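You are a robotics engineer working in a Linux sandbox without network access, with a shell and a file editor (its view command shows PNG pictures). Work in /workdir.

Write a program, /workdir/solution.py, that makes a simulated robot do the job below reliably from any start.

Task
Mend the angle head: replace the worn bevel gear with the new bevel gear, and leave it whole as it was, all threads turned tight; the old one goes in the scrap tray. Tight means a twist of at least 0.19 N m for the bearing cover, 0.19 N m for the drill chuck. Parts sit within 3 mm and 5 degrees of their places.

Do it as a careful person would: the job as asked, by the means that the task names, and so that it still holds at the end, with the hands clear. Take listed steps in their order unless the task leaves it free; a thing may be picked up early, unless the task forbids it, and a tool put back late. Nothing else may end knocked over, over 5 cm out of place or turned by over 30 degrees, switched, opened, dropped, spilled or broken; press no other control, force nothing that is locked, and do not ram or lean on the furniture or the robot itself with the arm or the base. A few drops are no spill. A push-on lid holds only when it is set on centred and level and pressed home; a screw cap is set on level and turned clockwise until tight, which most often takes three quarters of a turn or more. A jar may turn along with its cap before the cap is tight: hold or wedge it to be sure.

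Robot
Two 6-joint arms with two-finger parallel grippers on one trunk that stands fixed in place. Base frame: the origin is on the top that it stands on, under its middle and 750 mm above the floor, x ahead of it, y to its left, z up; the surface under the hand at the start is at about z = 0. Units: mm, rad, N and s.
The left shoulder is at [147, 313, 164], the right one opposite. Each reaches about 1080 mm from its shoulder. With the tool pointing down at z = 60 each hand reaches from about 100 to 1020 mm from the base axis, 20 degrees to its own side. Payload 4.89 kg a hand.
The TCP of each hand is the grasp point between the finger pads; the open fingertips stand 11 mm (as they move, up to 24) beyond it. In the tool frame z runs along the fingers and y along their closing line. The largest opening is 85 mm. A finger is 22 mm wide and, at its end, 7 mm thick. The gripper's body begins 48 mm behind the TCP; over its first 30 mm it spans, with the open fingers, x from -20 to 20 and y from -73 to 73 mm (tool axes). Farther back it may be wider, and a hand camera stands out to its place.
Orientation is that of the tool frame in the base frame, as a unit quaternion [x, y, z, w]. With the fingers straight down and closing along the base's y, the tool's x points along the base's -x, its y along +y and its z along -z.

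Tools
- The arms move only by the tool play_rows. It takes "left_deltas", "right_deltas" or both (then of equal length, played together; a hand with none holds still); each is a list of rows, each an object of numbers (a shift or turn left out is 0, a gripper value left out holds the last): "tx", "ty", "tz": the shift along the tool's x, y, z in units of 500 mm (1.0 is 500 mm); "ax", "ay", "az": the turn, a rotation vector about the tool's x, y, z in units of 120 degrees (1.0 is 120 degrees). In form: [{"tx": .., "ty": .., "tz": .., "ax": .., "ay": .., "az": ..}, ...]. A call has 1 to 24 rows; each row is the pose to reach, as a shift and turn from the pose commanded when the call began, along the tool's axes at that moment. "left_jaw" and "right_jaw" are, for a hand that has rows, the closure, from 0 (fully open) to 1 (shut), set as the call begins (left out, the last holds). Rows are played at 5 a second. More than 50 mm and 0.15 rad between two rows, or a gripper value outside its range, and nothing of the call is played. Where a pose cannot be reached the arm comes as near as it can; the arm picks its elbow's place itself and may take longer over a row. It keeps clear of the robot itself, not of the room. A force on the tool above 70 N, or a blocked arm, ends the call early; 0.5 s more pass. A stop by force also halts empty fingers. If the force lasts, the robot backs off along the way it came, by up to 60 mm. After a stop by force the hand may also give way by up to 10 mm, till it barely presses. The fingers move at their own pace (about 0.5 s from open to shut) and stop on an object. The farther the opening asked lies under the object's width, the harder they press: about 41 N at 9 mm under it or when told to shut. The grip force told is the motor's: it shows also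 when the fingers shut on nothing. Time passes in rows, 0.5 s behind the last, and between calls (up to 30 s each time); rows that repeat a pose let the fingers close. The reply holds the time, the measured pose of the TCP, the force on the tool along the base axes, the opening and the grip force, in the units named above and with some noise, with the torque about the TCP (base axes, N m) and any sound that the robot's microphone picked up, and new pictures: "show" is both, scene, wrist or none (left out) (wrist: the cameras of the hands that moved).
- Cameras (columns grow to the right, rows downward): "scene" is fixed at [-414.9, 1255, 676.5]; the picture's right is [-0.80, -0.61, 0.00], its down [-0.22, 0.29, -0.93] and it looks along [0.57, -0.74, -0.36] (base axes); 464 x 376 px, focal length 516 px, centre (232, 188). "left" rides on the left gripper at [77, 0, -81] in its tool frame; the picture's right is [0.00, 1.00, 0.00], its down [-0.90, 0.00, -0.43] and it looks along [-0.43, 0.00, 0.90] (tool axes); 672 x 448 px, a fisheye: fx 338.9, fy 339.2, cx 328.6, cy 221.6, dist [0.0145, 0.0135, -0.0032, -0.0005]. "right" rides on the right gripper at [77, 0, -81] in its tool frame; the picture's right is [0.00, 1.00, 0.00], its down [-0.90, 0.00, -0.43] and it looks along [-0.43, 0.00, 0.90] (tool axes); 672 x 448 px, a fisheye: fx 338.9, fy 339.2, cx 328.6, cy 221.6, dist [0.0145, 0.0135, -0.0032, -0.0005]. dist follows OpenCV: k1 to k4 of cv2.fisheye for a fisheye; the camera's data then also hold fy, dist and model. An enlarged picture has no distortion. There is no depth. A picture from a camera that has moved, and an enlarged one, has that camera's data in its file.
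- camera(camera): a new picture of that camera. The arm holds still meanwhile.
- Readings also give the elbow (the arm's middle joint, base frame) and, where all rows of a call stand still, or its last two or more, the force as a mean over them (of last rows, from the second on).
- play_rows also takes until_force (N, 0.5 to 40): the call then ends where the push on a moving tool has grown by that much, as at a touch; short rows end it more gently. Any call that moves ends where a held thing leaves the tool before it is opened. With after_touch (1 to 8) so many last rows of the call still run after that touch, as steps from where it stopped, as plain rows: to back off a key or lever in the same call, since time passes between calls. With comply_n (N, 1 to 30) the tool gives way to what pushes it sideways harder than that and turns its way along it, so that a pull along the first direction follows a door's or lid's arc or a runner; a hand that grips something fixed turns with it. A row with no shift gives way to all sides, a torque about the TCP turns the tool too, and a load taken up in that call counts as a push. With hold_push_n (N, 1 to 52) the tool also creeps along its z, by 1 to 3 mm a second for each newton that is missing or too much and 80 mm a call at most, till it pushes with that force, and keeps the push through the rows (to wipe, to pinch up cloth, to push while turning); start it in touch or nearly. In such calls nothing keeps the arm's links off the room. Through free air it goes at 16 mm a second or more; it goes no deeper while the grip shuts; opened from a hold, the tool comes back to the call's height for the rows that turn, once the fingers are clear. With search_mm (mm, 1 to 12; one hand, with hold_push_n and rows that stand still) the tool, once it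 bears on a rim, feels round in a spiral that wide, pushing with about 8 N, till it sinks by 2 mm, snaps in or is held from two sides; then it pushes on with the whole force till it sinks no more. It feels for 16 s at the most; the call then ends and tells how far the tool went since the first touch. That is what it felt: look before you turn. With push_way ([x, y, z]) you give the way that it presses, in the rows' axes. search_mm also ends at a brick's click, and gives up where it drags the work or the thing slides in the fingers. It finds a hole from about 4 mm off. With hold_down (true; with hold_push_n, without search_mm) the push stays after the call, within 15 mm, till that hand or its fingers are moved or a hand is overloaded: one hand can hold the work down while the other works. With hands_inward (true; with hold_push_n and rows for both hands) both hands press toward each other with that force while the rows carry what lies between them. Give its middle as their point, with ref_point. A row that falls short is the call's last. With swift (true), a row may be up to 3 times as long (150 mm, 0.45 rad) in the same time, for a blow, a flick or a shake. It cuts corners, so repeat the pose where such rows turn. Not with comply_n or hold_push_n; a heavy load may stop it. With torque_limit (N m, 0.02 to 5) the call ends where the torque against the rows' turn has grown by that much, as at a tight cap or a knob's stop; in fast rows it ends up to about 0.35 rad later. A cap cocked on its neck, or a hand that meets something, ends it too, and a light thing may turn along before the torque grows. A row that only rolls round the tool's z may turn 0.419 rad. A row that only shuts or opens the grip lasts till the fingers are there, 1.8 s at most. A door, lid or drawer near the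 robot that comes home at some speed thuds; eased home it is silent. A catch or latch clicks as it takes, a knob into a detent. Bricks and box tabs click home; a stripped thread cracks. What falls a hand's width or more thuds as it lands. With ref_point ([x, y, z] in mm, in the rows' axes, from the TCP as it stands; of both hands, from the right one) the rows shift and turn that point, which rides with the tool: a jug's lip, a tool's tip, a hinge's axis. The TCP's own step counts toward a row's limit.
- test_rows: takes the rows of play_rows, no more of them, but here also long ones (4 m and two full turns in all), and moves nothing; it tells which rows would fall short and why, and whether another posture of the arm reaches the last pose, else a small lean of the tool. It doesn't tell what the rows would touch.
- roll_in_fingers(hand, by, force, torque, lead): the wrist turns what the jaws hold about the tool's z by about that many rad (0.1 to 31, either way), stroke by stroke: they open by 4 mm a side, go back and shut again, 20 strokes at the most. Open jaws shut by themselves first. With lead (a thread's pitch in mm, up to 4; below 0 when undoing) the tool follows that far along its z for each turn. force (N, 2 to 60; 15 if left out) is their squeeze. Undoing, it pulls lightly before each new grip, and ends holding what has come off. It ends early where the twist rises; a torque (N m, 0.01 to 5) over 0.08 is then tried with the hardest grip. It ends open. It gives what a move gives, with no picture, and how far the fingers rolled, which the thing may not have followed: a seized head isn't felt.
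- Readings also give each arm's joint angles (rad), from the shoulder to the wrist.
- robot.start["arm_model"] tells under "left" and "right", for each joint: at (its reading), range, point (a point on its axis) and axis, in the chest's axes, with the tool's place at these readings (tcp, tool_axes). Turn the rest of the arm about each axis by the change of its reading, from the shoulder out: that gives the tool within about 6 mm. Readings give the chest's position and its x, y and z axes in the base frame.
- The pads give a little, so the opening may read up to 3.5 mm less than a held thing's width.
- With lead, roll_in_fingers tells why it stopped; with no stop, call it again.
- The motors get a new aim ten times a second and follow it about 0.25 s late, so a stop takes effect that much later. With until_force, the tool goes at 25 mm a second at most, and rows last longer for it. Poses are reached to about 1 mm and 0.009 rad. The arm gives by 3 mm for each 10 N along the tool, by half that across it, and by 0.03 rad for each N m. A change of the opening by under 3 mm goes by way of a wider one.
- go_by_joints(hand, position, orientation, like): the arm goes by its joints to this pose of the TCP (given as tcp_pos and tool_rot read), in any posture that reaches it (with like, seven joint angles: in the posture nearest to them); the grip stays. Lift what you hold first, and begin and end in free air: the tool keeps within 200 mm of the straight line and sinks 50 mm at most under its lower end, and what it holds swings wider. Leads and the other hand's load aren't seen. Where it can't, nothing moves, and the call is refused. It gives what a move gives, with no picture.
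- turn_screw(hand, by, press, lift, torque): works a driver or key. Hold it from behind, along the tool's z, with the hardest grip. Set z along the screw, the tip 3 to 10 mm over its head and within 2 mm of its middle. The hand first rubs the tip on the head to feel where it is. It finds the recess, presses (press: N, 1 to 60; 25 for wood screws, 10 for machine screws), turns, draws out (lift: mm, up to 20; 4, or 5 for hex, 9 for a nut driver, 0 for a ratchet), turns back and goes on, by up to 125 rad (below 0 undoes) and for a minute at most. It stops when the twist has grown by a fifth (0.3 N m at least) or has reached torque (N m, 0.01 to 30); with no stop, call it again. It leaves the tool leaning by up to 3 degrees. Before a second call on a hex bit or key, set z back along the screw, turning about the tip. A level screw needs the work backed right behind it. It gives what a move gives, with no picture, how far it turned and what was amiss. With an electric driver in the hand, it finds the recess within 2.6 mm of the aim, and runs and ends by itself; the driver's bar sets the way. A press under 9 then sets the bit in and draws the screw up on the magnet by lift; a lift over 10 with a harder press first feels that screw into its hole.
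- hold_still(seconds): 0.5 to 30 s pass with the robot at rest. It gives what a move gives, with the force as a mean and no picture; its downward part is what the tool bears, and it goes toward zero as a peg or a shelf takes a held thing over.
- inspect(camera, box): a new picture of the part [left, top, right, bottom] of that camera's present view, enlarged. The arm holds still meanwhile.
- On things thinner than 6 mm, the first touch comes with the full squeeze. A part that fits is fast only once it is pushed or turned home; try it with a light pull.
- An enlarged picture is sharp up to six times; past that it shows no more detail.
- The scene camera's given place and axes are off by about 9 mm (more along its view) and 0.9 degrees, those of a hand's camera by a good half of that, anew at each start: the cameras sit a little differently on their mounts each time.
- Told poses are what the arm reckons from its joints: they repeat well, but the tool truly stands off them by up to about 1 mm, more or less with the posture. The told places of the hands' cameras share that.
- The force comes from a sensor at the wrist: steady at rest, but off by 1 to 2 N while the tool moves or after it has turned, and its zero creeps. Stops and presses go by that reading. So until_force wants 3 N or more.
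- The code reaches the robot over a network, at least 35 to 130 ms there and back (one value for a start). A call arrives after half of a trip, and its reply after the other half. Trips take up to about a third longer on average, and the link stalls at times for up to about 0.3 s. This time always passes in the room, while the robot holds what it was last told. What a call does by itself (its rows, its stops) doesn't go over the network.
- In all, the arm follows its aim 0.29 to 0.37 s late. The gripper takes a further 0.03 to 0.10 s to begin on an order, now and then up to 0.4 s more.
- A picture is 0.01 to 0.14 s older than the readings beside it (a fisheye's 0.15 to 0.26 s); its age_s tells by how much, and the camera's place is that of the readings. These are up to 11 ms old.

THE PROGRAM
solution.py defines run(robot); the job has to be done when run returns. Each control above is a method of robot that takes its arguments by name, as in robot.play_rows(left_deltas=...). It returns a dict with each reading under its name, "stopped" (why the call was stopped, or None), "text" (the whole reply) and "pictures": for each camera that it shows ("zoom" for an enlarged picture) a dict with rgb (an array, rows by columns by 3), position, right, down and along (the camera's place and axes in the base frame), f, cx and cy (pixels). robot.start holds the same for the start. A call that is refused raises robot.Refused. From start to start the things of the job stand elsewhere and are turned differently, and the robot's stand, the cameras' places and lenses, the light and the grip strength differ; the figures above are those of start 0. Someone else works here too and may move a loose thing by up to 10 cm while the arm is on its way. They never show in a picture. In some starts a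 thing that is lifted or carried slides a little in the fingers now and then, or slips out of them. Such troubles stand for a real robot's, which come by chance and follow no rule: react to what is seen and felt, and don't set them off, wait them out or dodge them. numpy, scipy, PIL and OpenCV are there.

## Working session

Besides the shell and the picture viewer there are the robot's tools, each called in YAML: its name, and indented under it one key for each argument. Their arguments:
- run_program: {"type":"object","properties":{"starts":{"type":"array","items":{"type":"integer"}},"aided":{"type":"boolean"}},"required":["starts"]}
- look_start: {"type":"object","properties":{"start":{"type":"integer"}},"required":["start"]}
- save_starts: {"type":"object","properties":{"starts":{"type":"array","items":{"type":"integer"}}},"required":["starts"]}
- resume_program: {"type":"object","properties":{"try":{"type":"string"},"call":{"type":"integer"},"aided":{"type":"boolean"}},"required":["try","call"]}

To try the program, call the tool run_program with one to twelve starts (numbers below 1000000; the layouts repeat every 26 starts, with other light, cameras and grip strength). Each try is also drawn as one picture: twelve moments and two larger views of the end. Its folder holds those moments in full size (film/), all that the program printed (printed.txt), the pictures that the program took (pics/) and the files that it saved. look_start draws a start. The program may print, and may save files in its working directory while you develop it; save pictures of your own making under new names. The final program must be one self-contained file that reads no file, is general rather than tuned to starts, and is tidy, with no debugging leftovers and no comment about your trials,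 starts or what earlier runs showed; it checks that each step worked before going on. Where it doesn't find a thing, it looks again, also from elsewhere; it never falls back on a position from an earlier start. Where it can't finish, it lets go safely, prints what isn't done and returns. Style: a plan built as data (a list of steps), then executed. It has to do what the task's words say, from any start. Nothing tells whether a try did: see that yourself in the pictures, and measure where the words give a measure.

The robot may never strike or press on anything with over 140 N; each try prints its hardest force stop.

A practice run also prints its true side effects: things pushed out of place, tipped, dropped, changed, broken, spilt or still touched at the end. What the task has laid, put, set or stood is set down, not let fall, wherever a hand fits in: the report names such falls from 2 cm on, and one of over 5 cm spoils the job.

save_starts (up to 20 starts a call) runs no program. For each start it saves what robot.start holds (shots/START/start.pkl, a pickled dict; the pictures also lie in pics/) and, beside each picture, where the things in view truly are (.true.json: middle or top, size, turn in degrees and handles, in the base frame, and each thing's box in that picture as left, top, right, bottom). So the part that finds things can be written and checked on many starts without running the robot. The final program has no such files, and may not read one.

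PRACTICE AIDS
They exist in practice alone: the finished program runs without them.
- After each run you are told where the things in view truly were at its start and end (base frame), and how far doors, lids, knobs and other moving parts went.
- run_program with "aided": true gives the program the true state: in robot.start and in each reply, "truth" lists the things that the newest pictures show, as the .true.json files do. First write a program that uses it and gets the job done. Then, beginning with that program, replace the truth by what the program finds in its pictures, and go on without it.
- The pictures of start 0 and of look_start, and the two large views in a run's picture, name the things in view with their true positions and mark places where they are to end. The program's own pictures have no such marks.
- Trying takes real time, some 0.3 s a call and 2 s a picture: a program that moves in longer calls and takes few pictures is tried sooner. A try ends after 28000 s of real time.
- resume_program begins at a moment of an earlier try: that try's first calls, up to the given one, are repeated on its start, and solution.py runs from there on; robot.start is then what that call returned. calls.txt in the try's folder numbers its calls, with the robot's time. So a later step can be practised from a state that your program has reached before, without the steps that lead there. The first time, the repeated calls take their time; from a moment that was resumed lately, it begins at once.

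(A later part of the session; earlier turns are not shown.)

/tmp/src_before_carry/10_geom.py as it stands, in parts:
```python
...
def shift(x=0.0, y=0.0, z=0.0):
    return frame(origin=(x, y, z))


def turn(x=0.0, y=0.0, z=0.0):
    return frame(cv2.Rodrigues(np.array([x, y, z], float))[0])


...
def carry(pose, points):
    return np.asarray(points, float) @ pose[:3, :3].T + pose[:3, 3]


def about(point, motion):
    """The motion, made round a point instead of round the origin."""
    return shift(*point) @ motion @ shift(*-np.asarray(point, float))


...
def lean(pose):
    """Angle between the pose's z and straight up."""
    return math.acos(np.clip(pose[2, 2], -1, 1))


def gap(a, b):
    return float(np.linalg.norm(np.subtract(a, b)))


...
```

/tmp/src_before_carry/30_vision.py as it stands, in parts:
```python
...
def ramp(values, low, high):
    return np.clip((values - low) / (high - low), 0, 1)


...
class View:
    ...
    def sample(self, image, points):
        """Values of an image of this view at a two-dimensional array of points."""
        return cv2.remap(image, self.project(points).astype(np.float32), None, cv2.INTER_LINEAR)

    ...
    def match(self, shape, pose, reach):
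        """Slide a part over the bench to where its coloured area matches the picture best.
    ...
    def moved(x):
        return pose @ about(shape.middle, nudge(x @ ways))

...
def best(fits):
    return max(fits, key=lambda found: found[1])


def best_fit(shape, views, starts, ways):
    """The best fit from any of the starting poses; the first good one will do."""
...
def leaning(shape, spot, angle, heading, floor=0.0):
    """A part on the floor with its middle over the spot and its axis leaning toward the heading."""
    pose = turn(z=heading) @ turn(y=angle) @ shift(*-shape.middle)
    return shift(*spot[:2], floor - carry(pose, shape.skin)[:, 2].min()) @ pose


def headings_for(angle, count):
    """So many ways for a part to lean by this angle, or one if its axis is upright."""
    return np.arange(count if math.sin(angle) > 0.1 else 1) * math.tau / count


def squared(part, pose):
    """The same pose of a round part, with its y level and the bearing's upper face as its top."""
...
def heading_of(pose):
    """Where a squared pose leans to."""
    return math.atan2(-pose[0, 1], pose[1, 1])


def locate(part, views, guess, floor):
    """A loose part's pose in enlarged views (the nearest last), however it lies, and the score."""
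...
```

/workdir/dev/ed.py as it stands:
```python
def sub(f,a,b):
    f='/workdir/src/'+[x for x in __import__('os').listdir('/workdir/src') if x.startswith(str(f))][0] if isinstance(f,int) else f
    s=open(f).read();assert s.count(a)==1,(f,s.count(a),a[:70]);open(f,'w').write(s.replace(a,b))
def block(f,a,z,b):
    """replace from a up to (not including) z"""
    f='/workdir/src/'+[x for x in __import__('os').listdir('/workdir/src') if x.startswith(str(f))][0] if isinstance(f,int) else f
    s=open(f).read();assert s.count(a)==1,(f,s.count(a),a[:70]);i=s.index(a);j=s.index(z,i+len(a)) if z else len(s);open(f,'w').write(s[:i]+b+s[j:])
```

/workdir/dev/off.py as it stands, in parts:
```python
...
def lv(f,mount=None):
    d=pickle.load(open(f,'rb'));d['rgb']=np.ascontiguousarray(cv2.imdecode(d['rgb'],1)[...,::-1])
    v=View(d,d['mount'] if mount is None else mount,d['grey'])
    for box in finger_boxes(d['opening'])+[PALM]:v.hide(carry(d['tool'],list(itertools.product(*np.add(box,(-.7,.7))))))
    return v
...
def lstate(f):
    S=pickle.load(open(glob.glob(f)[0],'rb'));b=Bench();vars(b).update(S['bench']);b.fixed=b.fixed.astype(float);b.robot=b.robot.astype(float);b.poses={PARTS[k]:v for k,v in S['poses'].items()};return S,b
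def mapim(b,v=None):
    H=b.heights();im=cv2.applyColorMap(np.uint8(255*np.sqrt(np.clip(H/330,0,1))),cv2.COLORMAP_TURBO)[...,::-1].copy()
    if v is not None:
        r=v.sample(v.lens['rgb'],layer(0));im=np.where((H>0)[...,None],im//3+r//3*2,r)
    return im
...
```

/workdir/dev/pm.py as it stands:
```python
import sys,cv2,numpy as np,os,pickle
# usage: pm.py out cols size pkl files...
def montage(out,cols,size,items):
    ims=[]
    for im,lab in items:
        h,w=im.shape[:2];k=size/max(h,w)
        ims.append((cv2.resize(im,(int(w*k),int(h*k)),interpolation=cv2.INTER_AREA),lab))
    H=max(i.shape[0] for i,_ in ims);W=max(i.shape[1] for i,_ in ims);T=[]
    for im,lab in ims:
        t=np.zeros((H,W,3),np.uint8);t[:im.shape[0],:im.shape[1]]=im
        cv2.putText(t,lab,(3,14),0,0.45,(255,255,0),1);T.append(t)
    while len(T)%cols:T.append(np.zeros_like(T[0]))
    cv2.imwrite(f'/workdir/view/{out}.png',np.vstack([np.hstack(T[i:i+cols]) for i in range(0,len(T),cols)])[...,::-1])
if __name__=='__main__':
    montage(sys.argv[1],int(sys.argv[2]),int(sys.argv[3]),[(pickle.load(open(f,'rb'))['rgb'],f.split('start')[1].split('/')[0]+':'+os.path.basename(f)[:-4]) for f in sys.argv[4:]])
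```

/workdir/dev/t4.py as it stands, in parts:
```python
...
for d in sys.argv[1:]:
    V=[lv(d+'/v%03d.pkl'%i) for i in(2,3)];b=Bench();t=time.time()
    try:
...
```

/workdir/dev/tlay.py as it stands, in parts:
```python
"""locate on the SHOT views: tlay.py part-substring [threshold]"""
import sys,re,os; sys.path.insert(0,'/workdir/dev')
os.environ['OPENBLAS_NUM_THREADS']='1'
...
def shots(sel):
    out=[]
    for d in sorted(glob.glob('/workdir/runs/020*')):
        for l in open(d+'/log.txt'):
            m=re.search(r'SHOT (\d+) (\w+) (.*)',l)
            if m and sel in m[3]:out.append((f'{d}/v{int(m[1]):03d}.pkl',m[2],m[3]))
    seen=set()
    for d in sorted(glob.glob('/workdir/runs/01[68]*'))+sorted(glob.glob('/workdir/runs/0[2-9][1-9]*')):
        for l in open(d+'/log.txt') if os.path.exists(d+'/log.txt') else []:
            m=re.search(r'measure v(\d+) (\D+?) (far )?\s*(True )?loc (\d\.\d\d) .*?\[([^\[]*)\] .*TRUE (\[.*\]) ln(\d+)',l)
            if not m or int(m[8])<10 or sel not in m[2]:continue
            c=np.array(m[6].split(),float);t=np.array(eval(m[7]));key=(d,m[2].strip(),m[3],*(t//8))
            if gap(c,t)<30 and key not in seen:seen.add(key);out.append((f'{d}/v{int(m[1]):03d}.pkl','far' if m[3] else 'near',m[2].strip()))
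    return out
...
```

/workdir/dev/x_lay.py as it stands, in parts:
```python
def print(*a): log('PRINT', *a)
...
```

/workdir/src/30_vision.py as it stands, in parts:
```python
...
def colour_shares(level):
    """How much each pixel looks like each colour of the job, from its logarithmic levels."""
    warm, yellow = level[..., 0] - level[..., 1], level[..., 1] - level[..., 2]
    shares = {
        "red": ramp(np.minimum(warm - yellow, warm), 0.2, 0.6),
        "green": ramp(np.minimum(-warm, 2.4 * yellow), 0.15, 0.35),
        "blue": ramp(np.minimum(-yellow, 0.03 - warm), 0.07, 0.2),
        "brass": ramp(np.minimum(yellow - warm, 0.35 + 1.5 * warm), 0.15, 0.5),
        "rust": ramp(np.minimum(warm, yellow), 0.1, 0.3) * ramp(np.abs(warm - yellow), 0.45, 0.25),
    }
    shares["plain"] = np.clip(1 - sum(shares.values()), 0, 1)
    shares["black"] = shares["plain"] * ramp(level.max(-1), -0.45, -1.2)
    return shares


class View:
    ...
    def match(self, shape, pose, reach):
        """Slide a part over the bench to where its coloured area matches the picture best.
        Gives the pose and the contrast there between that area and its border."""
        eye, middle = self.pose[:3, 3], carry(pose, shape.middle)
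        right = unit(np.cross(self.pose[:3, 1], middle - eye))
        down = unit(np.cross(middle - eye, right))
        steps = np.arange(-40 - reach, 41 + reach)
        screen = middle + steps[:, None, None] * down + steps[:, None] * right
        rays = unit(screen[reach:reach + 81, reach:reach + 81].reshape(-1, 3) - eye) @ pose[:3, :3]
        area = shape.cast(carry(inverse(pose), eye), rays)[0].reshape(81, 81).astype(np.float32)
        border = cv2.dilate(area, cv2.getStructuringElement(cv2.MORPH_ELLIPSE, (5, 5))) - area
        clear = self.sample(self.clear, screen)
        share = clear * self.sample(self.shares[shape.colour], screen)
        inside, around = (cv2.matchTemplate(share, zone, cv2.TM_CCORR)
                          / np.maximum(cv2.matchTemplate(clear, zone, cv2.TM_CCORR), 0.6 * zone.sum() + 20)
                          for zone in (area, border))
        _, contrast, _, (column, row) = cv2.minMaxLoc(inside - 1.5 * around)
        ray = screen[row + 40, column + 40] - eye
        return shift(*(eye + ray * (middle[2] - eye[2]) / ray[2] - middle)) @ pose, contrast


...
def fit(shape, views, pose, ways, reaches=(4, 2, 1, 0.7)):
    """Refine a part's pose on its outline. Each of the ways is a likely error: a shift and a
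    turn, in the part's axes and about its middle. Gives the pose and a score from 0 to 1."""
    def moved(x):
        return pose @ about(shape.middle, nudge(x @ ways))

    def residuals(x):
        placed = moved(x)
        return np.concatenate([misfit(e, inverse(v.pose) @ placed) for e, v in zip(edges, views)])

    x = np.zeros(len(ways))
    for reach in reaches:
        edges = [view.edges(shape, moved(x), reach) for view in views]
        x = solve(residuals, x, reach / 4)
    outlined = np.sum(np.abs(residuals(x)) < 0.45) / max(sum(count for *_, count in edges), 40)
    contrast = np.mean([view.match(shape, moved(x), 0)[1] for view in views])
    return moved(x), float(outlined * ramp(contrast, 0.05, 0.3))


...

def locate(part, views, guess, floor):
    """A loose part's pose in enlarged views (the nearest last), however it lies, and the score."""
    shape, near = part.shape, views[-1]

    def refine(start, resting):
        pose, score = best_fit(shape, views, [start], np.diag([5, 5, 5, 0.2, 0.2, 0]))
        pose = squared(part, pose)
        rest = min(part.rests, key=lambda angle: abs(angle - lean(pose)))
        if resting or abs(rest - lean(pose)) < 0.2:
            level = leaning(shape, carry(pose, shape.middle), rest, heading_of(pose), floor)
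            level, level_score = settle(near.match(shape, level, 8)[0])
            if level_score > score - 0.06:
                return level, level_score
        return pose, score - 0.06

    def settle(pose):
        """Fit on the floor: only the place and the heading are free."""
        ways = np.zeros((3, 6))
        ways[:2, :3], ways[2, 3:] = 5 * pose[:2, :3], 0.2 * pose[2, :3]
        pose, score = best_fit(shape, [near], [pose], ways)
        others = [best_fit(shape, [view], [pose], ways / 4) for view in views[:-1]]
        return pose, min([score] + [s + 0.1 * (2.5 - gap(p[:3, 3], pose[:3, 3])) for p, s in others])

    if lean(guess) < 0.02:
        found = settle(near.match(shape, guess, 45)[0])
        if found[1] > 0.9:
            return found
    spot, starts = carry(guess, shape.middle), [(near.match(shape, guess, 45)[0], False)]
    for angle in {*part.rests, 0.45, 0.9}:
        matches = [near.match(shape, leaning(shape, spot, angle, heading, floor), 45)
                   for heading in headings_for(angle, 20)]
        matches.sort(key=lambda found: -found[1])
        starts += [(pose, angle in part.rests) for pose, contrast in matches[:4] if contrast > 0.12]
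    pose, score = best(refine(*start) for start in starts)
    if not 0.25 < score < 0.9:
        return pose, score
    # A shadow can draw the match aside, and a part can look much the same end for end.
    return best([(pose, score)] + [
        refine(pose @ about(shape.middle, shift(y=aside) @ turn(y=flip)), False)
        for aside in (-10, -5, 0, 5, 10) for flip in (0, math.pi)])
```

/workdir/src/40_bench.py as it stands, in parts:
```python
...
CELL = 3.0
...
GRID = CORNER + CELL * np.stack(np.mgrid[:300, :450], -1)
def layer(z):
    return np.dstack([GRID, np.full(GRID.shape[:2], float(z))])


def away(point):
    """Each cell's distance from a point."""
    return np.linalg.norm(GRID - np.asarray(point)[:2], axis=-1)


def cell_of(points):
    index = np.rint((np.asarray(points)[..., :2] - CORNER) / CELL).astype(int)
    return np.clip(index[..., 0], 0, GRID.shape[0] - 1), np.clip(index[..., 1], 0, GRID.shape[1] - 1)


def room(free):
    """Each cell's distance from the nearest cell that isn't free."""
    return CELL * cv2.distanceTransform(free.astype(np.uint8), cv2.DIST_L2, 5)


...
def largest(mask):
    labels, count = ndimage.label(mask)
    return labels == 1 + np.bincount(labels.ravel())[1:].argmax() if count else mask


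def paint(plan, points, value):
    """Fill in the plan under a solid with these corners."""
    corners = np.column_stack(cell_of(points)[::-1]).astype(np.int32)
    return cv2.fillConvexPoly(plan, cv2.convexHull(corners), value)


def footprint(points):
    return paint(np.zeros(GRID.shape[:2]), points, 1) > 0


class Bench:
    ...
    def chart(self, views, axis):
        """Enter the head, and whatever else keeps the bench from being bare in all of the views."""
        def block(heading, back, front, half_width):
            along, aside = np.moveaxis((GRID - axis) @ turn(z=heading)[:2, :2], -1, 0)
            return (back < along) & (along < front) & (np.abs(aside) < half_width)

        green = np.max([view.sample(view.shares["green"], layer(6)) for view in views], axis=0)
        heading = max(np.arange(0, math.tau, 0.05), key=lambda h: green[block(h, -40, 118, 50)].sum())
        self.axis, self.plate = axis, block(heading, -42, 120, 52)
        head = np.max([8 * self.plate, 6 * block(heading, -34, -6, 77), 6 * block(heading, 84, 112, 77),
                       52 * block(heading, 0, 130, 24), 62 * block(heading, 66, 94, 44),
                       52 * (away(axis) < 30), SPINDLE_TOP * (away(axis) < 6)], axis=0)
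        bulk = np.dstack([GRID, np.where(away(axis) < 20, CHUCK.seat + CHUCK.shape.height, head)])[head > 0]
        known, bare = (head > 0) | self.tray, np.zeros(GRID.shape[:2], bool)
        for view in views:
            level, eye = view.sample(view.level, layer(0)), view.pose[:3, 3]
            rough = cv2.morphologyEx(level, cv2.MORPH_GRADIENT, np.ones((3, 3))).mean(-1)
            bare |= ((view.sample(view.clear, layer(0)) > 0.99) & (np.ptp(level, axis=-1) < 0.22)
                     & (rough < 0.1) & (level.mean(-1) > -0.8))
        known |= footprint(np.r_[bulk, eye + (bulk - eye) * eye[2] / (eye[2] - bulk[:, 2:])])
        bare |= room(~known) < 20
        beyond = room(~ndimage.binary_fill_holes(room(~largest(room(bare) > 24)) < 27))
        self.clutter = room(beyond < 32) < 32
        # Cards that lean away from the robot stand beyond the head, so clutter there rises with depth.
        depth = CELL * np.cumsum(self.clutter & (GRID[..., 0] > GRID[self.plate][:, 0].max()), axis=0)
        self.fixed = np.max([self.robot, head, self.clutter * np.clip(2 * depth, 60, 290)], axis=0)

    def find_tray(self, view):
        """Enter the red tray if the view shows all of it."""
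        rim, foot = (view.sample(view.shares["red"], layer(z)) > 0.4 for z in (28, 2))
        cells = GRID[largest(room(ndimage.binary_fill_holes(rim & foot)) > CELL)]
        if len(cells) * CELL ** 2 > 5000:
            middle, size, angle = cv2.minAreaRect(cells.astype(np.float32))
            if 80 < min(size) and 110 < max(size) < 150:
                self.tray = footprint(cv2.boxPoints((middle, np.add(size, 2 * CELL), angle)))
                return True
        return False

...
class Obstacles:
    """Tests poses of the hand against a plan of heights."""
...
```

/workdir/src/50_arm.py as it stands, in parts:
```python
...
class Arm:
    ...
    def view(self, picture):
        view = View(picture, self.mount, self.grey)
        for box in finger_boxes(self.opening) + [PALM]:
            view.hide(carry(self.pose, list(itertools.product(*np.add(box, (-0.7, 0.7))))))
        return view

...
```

View /workdir/view/a.png

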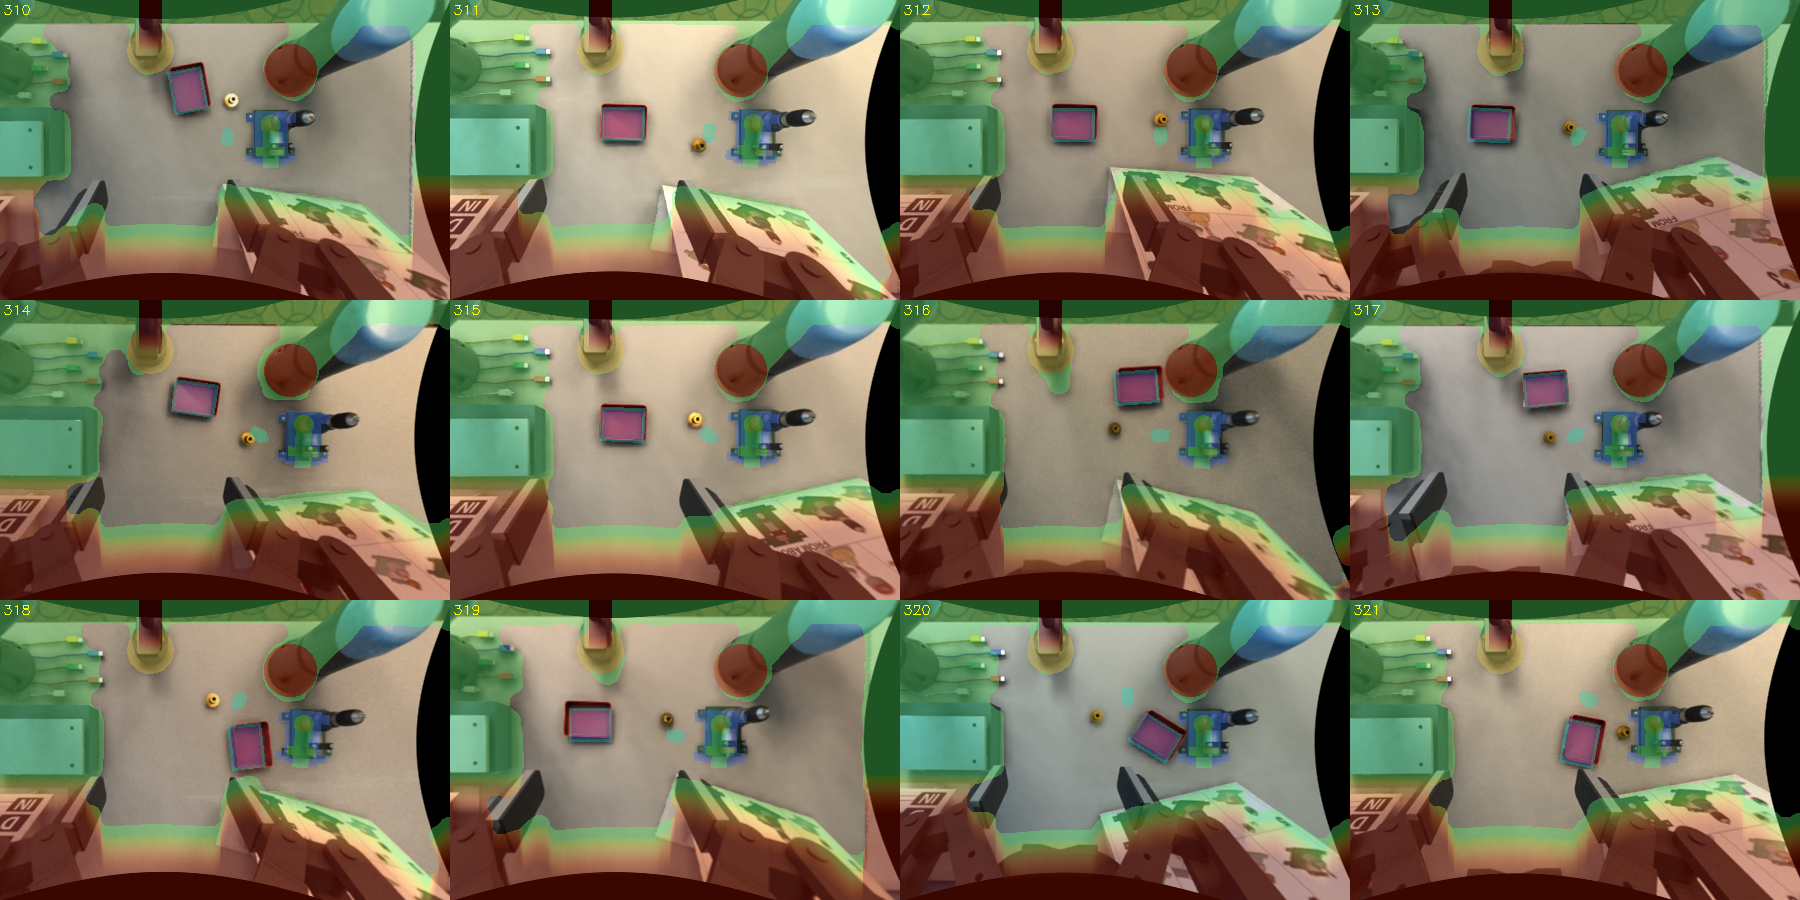

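```bash
cd /workdir; python3 - <<'EOF'
import sys; sys.path.insert(0,'/workdir/dev')
from ed import *
block(40,"        self.clutter = room(beyond < 32) < 32","    def find_tray",'''        self.clutter = (room(beyond < 32) < 32) & (room(self.robot <= 0) > 50)
        # Cards that lean away from the robot stand beyond the head, so clutter there rises with depth.
        depth = CELL * np.cumsum(self.clutter & (GRID[..., 0] > GRID[self.plate][:, 0].max()), axis=0)
        least = np.where(GRID[..., 1] < 0, 135, 60)
        self.fixed = np.max([self.robot, head, self.clutter * np.clip(2 * depth, least, 290)], axis=0)

''')
block(30,"def locate(",None,'''def locate(part, views, guess, floor):
    """A loose part's pose in enlarged views (the nearest last), however it lies, and the score."""
    shape, near = part.shape, views[-1]

    def matches(spot, angle, reach):
        """Rough poses at this lean, the likeliest first."""
        found = [near.match(shape, leaning(shape, spot, angle, heading, floor), reach)
                 for heading in headings_for(angle, 16)]
        return [pose for pose, contrast in sorted(found, key=lambda f: -f[1]) if contrast > 0.05]

    def resting(start):
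        """Fit on the floor: only the place and the heading are free."""
        ways = np.zeros((3, 6))
        ways[:2, :3], ways[2, 3:] = 5 * start[:2, :3], 0.2 * start[2, :3]
        pose, score = best_fit(shape, [near], [start], ways)
        others = [best_fit(shape, [view], [pose], ways / 4) for view in views[:-1]]
        return pose, min([score] + [s + 0.1 * (2.5 - gap(p[:3, 3], pose[:3, 3])) for p, s in others])

    def propped(start):
        """Fit at any lean and height, which is less likely; and on the floor again from there."""
        pose, score = best_fit(shape, views, [start], np.diag([5, 5, 5, 0.2, 0.2, 0]))
        pose = squared(part, pose)
        lift = carry(pose, shape.skin)[:, 2].min() - floor
        rest = min(part.rests, key=lambda angle: abs(angle - lean(pose)))
        level = leaning(shape, carry(pose, shape.middle), rest, heading_of(pose), floor)
        return best([(pose, score - 0.05 - max(-0.02 * lift, min(0.015 * lift, 0.15))),
                     resting(near.match(shape, level, 10)[0])])

    start = near.match(shape, guess, 45)[0]
    fits = [resting(start) if lean(guess) < 0.02 else propped(start)]
    spot, reach = carry(guess, shape.middle), 45
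    for _ in range(2):
        if best(fits)[1] > 0.9:
            break
        fits += [resting(pose) for angle in part.rests for pose in matches(spot, angle, reach)]
        starts = [pose for pose, _ in sorted(fits, key=lambda found: -found[1])[:3]]
        starts += [pose for angle in (0.45, 0.9) for pose in matches(spot, angle, reach)[:3]]
        fits += map(propped, starts)
        # A shadow can draw the match aside, so the second round keeps to the best place so far.
        spot, reach = carry(best(fits)[0], shape.middle), 2
    return best(fits)

''')
sub(30,'''    shares["plain"] = np.clip(1 - sum(shares.values()), 0, 1)
    shares["black"] = shares["plain"] * ramp(level.max(-1), -0.45, -1.2)
''','''    plain = ramp(np.ptp(level, axis=-1), 0.75, 0.45) * ramp(shares["blue"] + shares["green"], 1, 0)
    shares["black"] = plain * ramp(level.max(-1), -0.45, -1.2)
''')
EOF
grep -n '"plain"' src/*; time python3 dev/tlay.py '' 0.6
```

```text
drill chuck far 29 score [0.46 0.55 0.98] err [1.27 6.06 7.95] wrong 5 1.5s
drill chuck near 27 score [0.46 0.77 0.99] err [ 1.28  2.38 18.02] wrong 2 1.4s
bearing cover far 28 score [0.5  0.82 0.94] err [ 1.03  2.06 26.02] wrong 2 1.6s
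bearing cover near 26 score [0.71 0.78 0.95] err [1.17 2.69 3.19] wrong 0 1.5s
ball bearing far 23 score [0. 0. 1.] err [ 1.59 20.09 57.06] wrong 8 0.9s
ball bearing near 23 score [0.   0.14 1.  ] err [ 1.09  9.58 15.1 ] wrong 5 0.9s
worn bevel gear far 23 score [0.55 0.67 0.82] err [1.47 2.81 8.98] wrong 1 2.6s
worn bevel gear near 22 score [0.57 0.65 0.83] err [1.04 1.7  9.78] wrong 3 2.3s
new bevel gear far 19 score [0.   0.47 0.84] err [ 1.88  5.51 46.81] wrong 2 2.0s
new bevel gear near 18 score [0.71 0.74 0.9 ] err [1.45 3.93 6.4 ] wrong 2 1.8s
real	3m37.509s
user	6m46.002s
sys	0m0.319s
```

```bash
cd /workdir; sed -i 's/sel in m\[3\]/re.search(sel,m[3])/; s/sel not in m\[2\]/not re.search(sel,m[2])/' dev/tlay.py; time python3 dev/tlay.py 'chuck|cover' 0.75
```

```text
drill chuck far 29 score [0.46 0.55 0.98] err [1.27 6.06 7.95] wrong 5 1.5s
drill chuck near 27 score [0.46 0.77 0.99] err [ 1.28  2.38 18.02] wrong 2 1.5s
bearing cover far 28 score [0.5  0.82 0.94] err [ 1.03  2.06 26.02] wrong 2 1.7s
bearing cover near 26 score [0.71 0.78 0.95] err [1.17 2.69 3.19] wrong 0 1.6s
real	1m31.648s
user	2m59.221s
sys	0m0.241s
```

View /workdir/view/a.png

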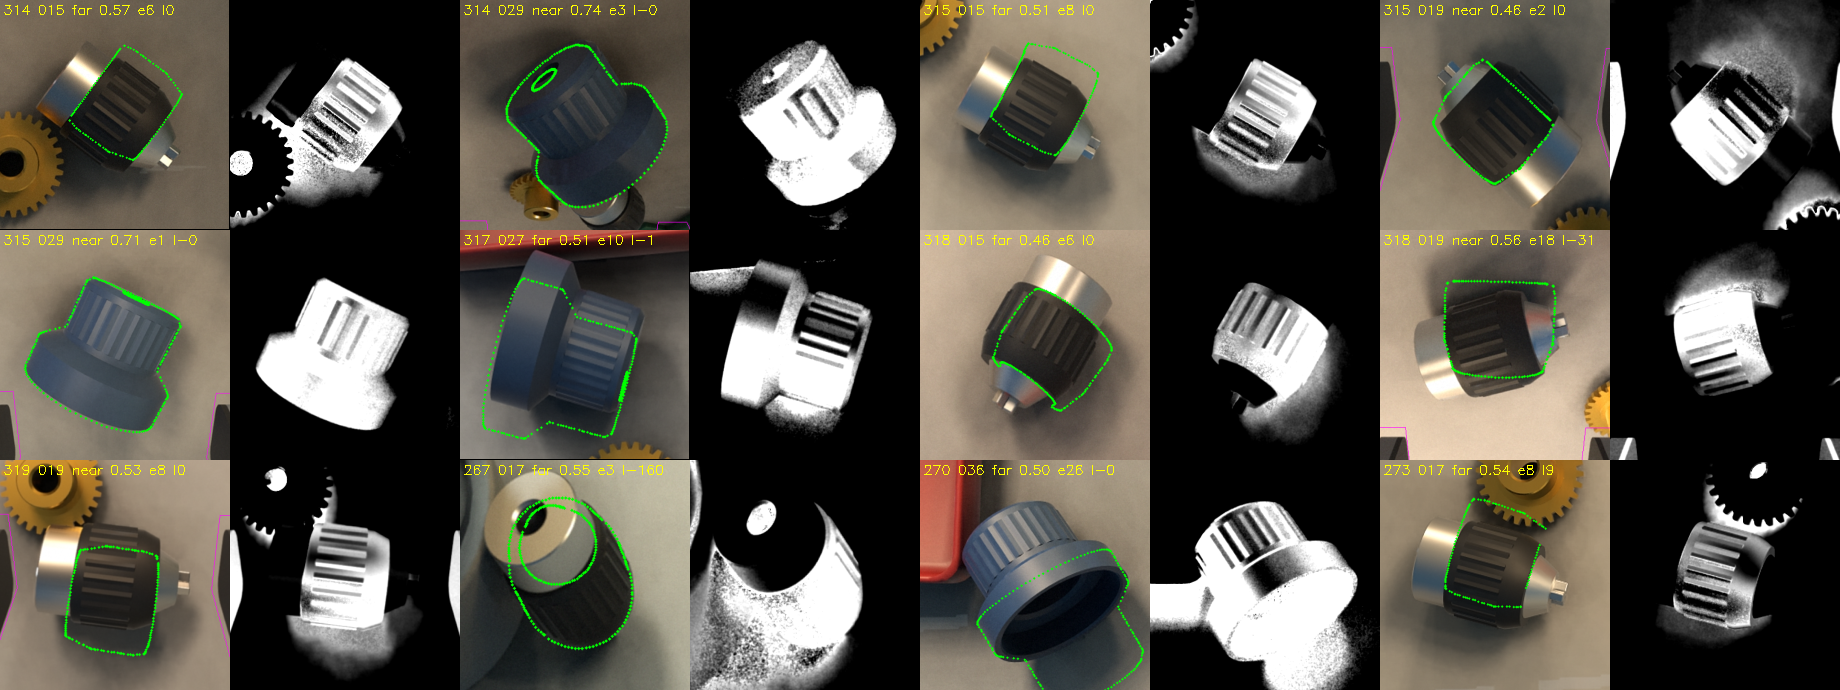

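```bash
cd /workdir; python3 - <<'EOF'
import sys; sys.path.insert(0,'/workdir/dev')
from ed import *
sub(30,'''        _, contrast, _, (column, row) = cv2.minMaxLoc(inside - 1.5 * around)
        ray = screen[row + 40, column + 40] - eye
        return shift(*(eye + ray * (middle[2] - eye[2]) / ray[2] - middle)) @ pose, contrast
''','''        contrast, outline = inside - 1.5 * around, edge_field(area[..., None])
        merit = 0.5 * contrast + cv2.matchTemplate(
            edge_field(self.sample(self.level, screen)), outline / np.sum(outline ** 2 + 1e-4), cv2.TM_CCORR)
        row, column = np.unravel_index(merit.argmax(), merit.shape)
        ray = screen[row + 40, column + 40] - eye
        return (shift(*(eye + ray * (middle[2] - eye[2]) / ray[2] - middle)) @ pose,
                merit[row, column], contrast[row, column])


def edge_field(image):
    """At each sharp edge of an image a unit vector at twice the edge's angle; little elsewhere."""
    dx, dy = (cv2.Scharr(image, -1, *order).reshape(image.shape) / 32 for order in ((1, 0), (0, 1)))
    field = np.dstack([np.mean(dx * dx - dy * dy, -1), np.mean(2 * dx * dy, -1)])
    return field / (np.linalg.norm(field, axis=-1, keepdims=True) + 0.01)
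''')
sub(30,'''        """Slide a part over the bench to where its coloured area matches the picture best.
        Gives the pose and the contrast there between that area and its border."""''','''        """Slide a part over the bench to where its coloured area and that area's edges match the
        picture best. Gives the pose, its merit, and the contrast between the area and its border."""''')
sub(30,"view.match(shape, moved(x), 0)[1]","view.match(shape, moved(x), 0)[2]")
sub(30,"[pose for pose, contrast in sorted(found, key=lambda f: -f[1]) if contrast > 0.05]","[pose for pose, merit, _ in sorted(found, key=lambda f: -f[1]) if merit > 0.1]")
block(30,"    spot, reach = carry(guess","    return best(fits)\n",'''    spot, reach = carry(guess, shape.middle), 45
    if best(fits)[1] < 0.9:
        fits += [resting(pose) for angle in part.rests for pose in matches(spot, angle, reach)[:8]]
        starts = [pose for pose, _ in sorted(fits, key=lambda found: -found[1])[:3]]
        starts += [pose for angle in (0.45, 0.9, 2.7) for pose in matches(spot, angle, reach)[:2]]
        fits += map(propped, starts)
''')
sub(30,"headings_for(angle, 16)","headings_for(angle, 32 if angle in part.rests else 12)")
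EOF
time python3 dev/tlay.py '' 0.7
```

```text
drill chuck far 29 score [0.49 0.88 0.99] err [ 1.25  2.42 37.83] wrong 1 1.5s
drill chuck near 27 score [0.91 0.97 0.99] err [1.13 1.86 2.55] wrong 0 1.5s
bearing cover far 28 score [0.79 0.87 0.95] err [0.93 1.78 2.33] wrong 0 1.6s
bearing cover near 26 score [0.71 0.83 0.96] err [1.3  2.14 2.75] wrong 0 1.5s
ball bearing far 23 score [0. 0. 1.] err [ 1.49 27.21 47.29] wrong 5 1.4s
ball bearing near 23 score [0.   0.19 1.  ] err [ 0.92 12.74 49.05] wrong 4 1.3s
worn bevel gear far 23 score [0.65 0.7  0.81] err [1.37 2.74 4.7 ] wrong 2 1.7s
worn bevel gear near 22 score [0.5  0.67 0.82] err [1.05 2.9  9.61] wrong 2 1.7s
new bevel gear far 19 score [0.   0.49 0.85] err [ 1.78  3.06 35.82] wrong 1 1.6s
new bevel gear near 18 score [0.59 0.73 0.9 ] err [1.26 2.4  3.97] wrong 0 1.3s
real	3m15.687s
user	6m20.196s
sys	0m0.728s
```

View /workdir/view/a.png

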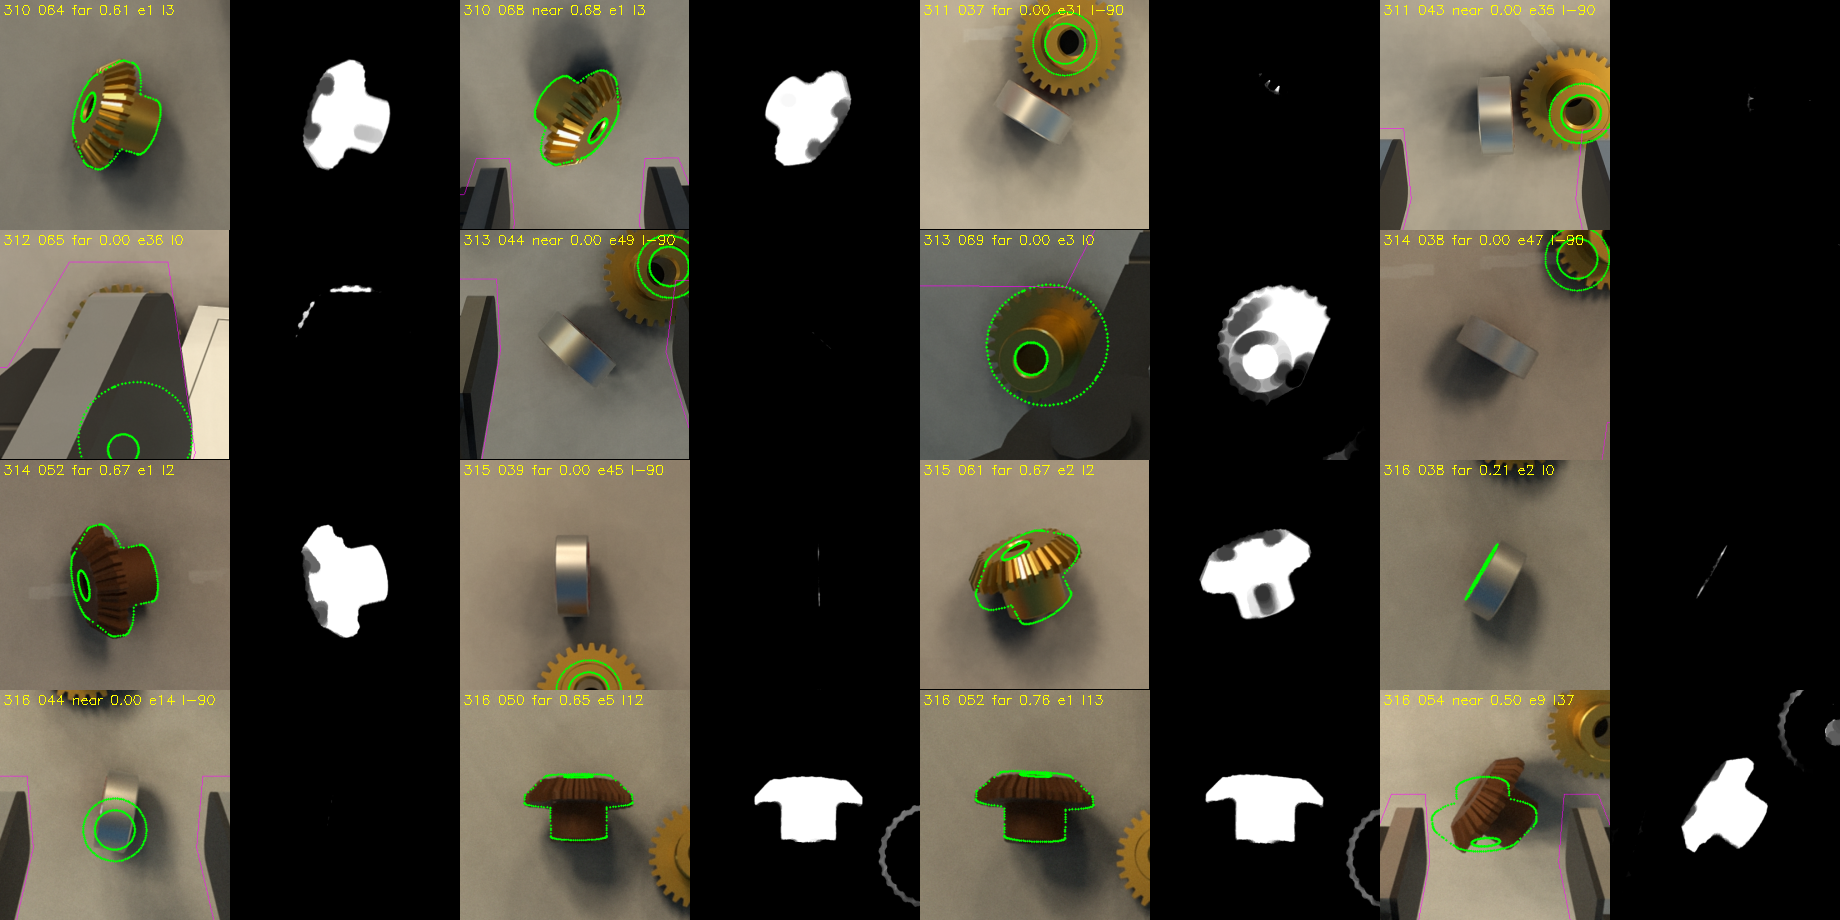

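```bash
cd /workdir; python3 - <<'EOF'
import sys; sys.path.insert(0,'/workdir/dev')
from ed import *
sub(30,"(0.45, 0.9, 2.7)","(0.45, 0.9, 1.4, 2.7)")
s=open('/workdir/src/20_shape.py').read().replace('2.22','2.19');open('/workdir/src/20_shape.py','w').write(s)
block(30,"    def matches(spot","    def resting",'''    def matches(angle, count):
        """The likeliest few of so many rough poses at this lean."""
        found = [near.match(shape, leaning(shape, carry(guess, shape.middle), angle, heading, floor), 45)
                 for heading in headings_for(angle, count)]
        return [pose for pose, merit, _ in sorted(found, key=lambda f: -f[1])[:count // 5] if merit > 0.1]

''')
block(30,"    spot, reach = carry(guess","    return best(fits)\n",'''    if best(fits)[1] < 0.9:
        fits += [resting(pose) for angle in part.rests for pose in matches(angle, 32)]
        starts = [pose for pose, _ in sorted(fits, key=lambda found: -found[1])[:3]]
        starts += [pose for angle in (0.45, 0.9, 1.4, 2.7) for pose in matches(angle, 12)]
        fits += map(propped, starts)
''')
EOF
cat > dev/tchart.py <<'EOF'
import sys; sys.path.insert(0,'/workdir/dev')
from off import *
it=[];R=[]
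for f in sorted(glob.glob('runs/%s/state03*'%sys.argv[1])):
    d=os.path.dirname(f);S,b=lstate(f);vs=[v for v in (lv(d+'/v%03d.pkl'%i,S['mount']) for i in (2,3,4)) if 'dist' in v.lens]
    t=vs[-1].lens['truth'].get('leaflet')
    if not t:continue
    b.chart(vs,b.axis)
    if not R:print(t)
    w,dp,h=t['size'];u,s=np.meshgrid(np.linspace(-.5,.5,60),np.linspace(0,1,30))
    P=carry(shift(*t['centre'][:2])@turn(z=math.radians(t['yaw'])),np.dstack([u*w,-dp/2+s*h*.6,s*h]).reshape(-1,3))
    P=P[P[:,1]<620];miss=P[:,2]-Obstacles(b.fixed).tight[cell_of(P)]
    near=(away(b.axis)<220)&(GRID[...,0]>130)&(GRID[...,0]<330)
    im=mapim(b,vs[1]);im[cell_of(P[miss>3])]=(255,0,0);R.append((miss.max(),(b.clutter&near).sum(),d,im))
R.sort(key=lambda r:-r[0]);print([(r[2][5:].replace('_start','/'),round(r[0])) for r in R if r[0]>3],len(R));print([(r[2][5:],int(r[1])) for r in R if r[1]])
montage('a',4,450,[(r[3],r[2][5:]) for r in R[:8]+[r for r in R if r[1]][:4]])
EOF
python3 dev/tchart.py '0*'
```

```text
{'name': 'leaflet', 'centre': [465.0, 378.0, 133.0], 'size': [420.0, 193.0, 265.0], 'yaw': -94.0, 'tilt': 0, 'foot_top_z': [0.0, 265.0]}
[('014/0', 265), ('016/280', 247), ('020/311', 238), ('015/267', 238), ('015/271', 238), ('019/271', 238), ('015/264', 238), ('016/277', 228), ('017/271', 228), ('020/319', 228), ('018/277', 219), ('019/277', 219), ('018/267', 219), ('014/21', 205), ('017/264', 205), ('020/310', 205), ('020/318', 205), ('018/274', 199), ('015/260', 187), ('017/260', 187), ('019/291', 183), ('020/312', 183), ('019/274', 175), ('017/274', 169), ('019/293', 169), ('014/15', 164), ('015/261', 164), ('017/15', 164), ('015/266', 163), ('017/266', 163), ('020/316', 163), ('015/274', 157), ('016/284', 145), ('016/278', 133), ('016/285', 126), ('017/283', 121), ('016/279',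 119), ('019/299', 109), ('020/313', 18), ('017/268', 12), ('019/1', 7), ('015/268', 6), ('017/261', 4)] 71
[]
```

View /workdir/view/a.png

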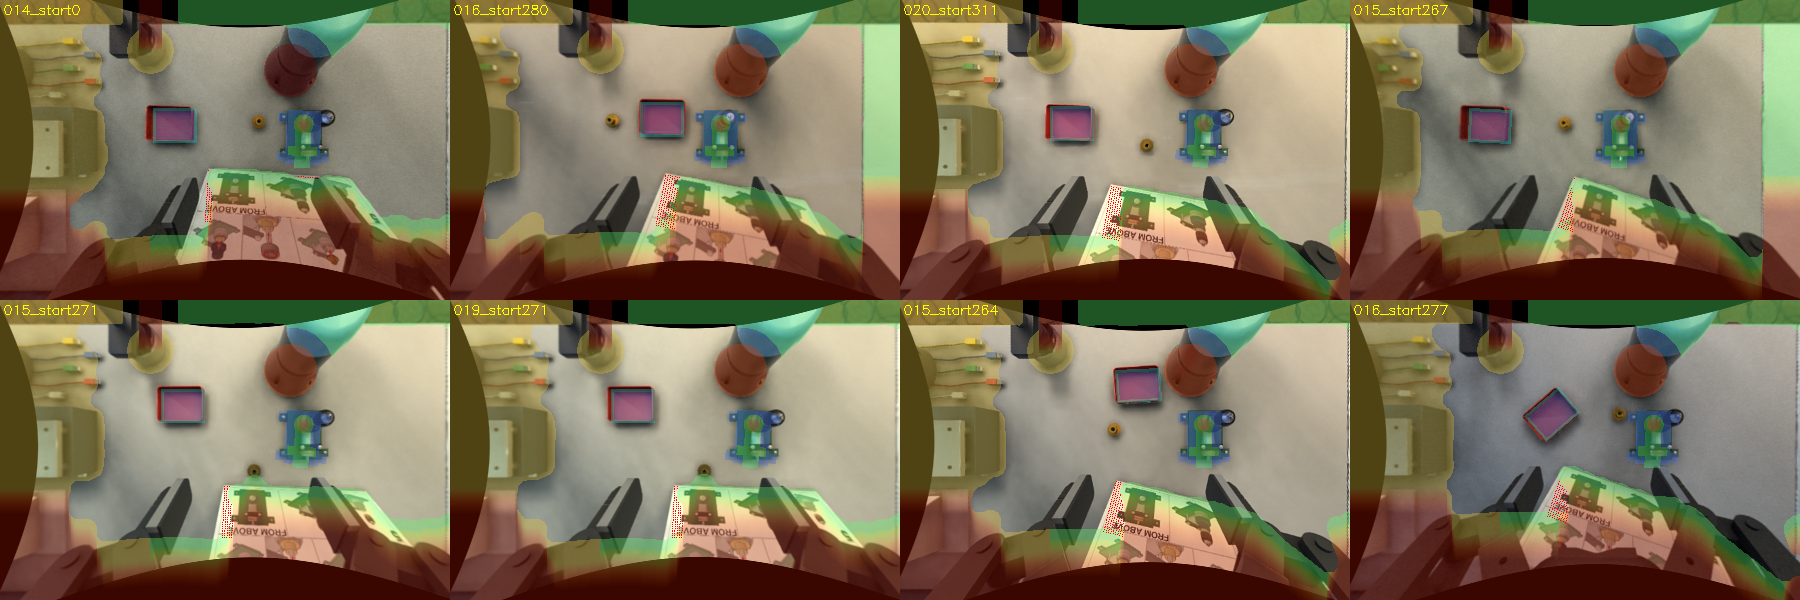

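```bash
cd /workdir; python3 - <<'EOF'
import sys; sys.path.insert(0,'/workdir/dev')
from ed import *
block(40,"        known, bare = (head > 0)","    def find_tray",'''        eye = views[-1].pose[:3, 3]
        covered = footprint(np.r_[bulk, eye + (bulk - eye) * eye[2] / (eye[2] - bulk[:, 2:])])
        known = room(~(covered | self.tray)) < 20
        bare = np.any([main_patch(bare_bench(view) | known, 8) for view in views], axis=0)
        beyond = room(~ndimage.binary_fill_holes(main_patch(bare, 24)))
        self.clutter = (room(beyond < 32) < 32) & (room(self.robot <= 0) > 50)
        # Beyond the head stand cards that lean away from the robot: they rise with depth, and their
        # sides are steep. What stands on the right arm's own side is passed over at a safe height.
        depth = CELL * np.cumsum(self.clutter & (GRID[..., 0] > GRID[self.plate][:, 0].max()), axis=0)
        cards = np.minimum(2 * ndimage.maximum_filter1d(depth, 31, axis=1), 290)
        self.fixed = np.max([self.robot, head, cards * (cards > 45),
                             self.clutter * np.where(GRID[..., 1] < 0, 135, 60)], axis=0)

''')
sub(40,"def paint(plan",'''def main_patch(mask, radius):
    """The largest stretch of the mask in which a disc of this radius can move about."""
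    return room(~largest(room(mask) > radius)) < radius + CELL


def bare_bench(view):
    """The cells that a view shows as grey and smooth."""
    level = view.sample(view.level, layer(0))
    rough = cv2.morphologyEx(level, cv2.MORPH_GRADIENT, np.ones((3, 3))).mean(-1)
    return ((view.sample(view.clear, layer(0)) > 0.99) & (np.ptp(level, axis=-1) < 0.22)
            & (rough < 0.1) & (level.mean(-1) > -0.8))


def paint(plan''')
EOF
python3 dev/tchart.py '0*'
```

```text
{'name': 'leaflet', 'centre': [465.0, 378.0, 133.0], 'size': [420.0, 193.0, 265.0], 'yaw': -94.0, 'tilt': 0, 'foot_top_z': [0.0, 265.0]}
[('017/274', 55), ('014/15', 46), ('015/274', 46), ('017/15', 46), ('018/274', 46), ('019/274', 46), ('020/319', 46), ('020/316', 37), ('020/312', 27), ('015/271', 27), ('017/271', 27), ('019/271', 27), ('014/0', 18), ('014/21', 18), ('015/260', 18), ('016/280', 18), ('017/260', 18), ('020/317', 18), ('015/264', 18), ('017/264', 18), ('014/5', 9), ('015/261', 9), ('015/262', 9), ('015/270', 9), ('016/278', 9), ('016/285', 9), ('017/261', 9), ('019/1', 9), ('019/299', 9), ('020/313', 9), ('015/267', 9), ('017/282', 9), ('018/267', 9), ('019/293', 9), ('020/310', 9), ('020/318', 9)] 71
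[]
```

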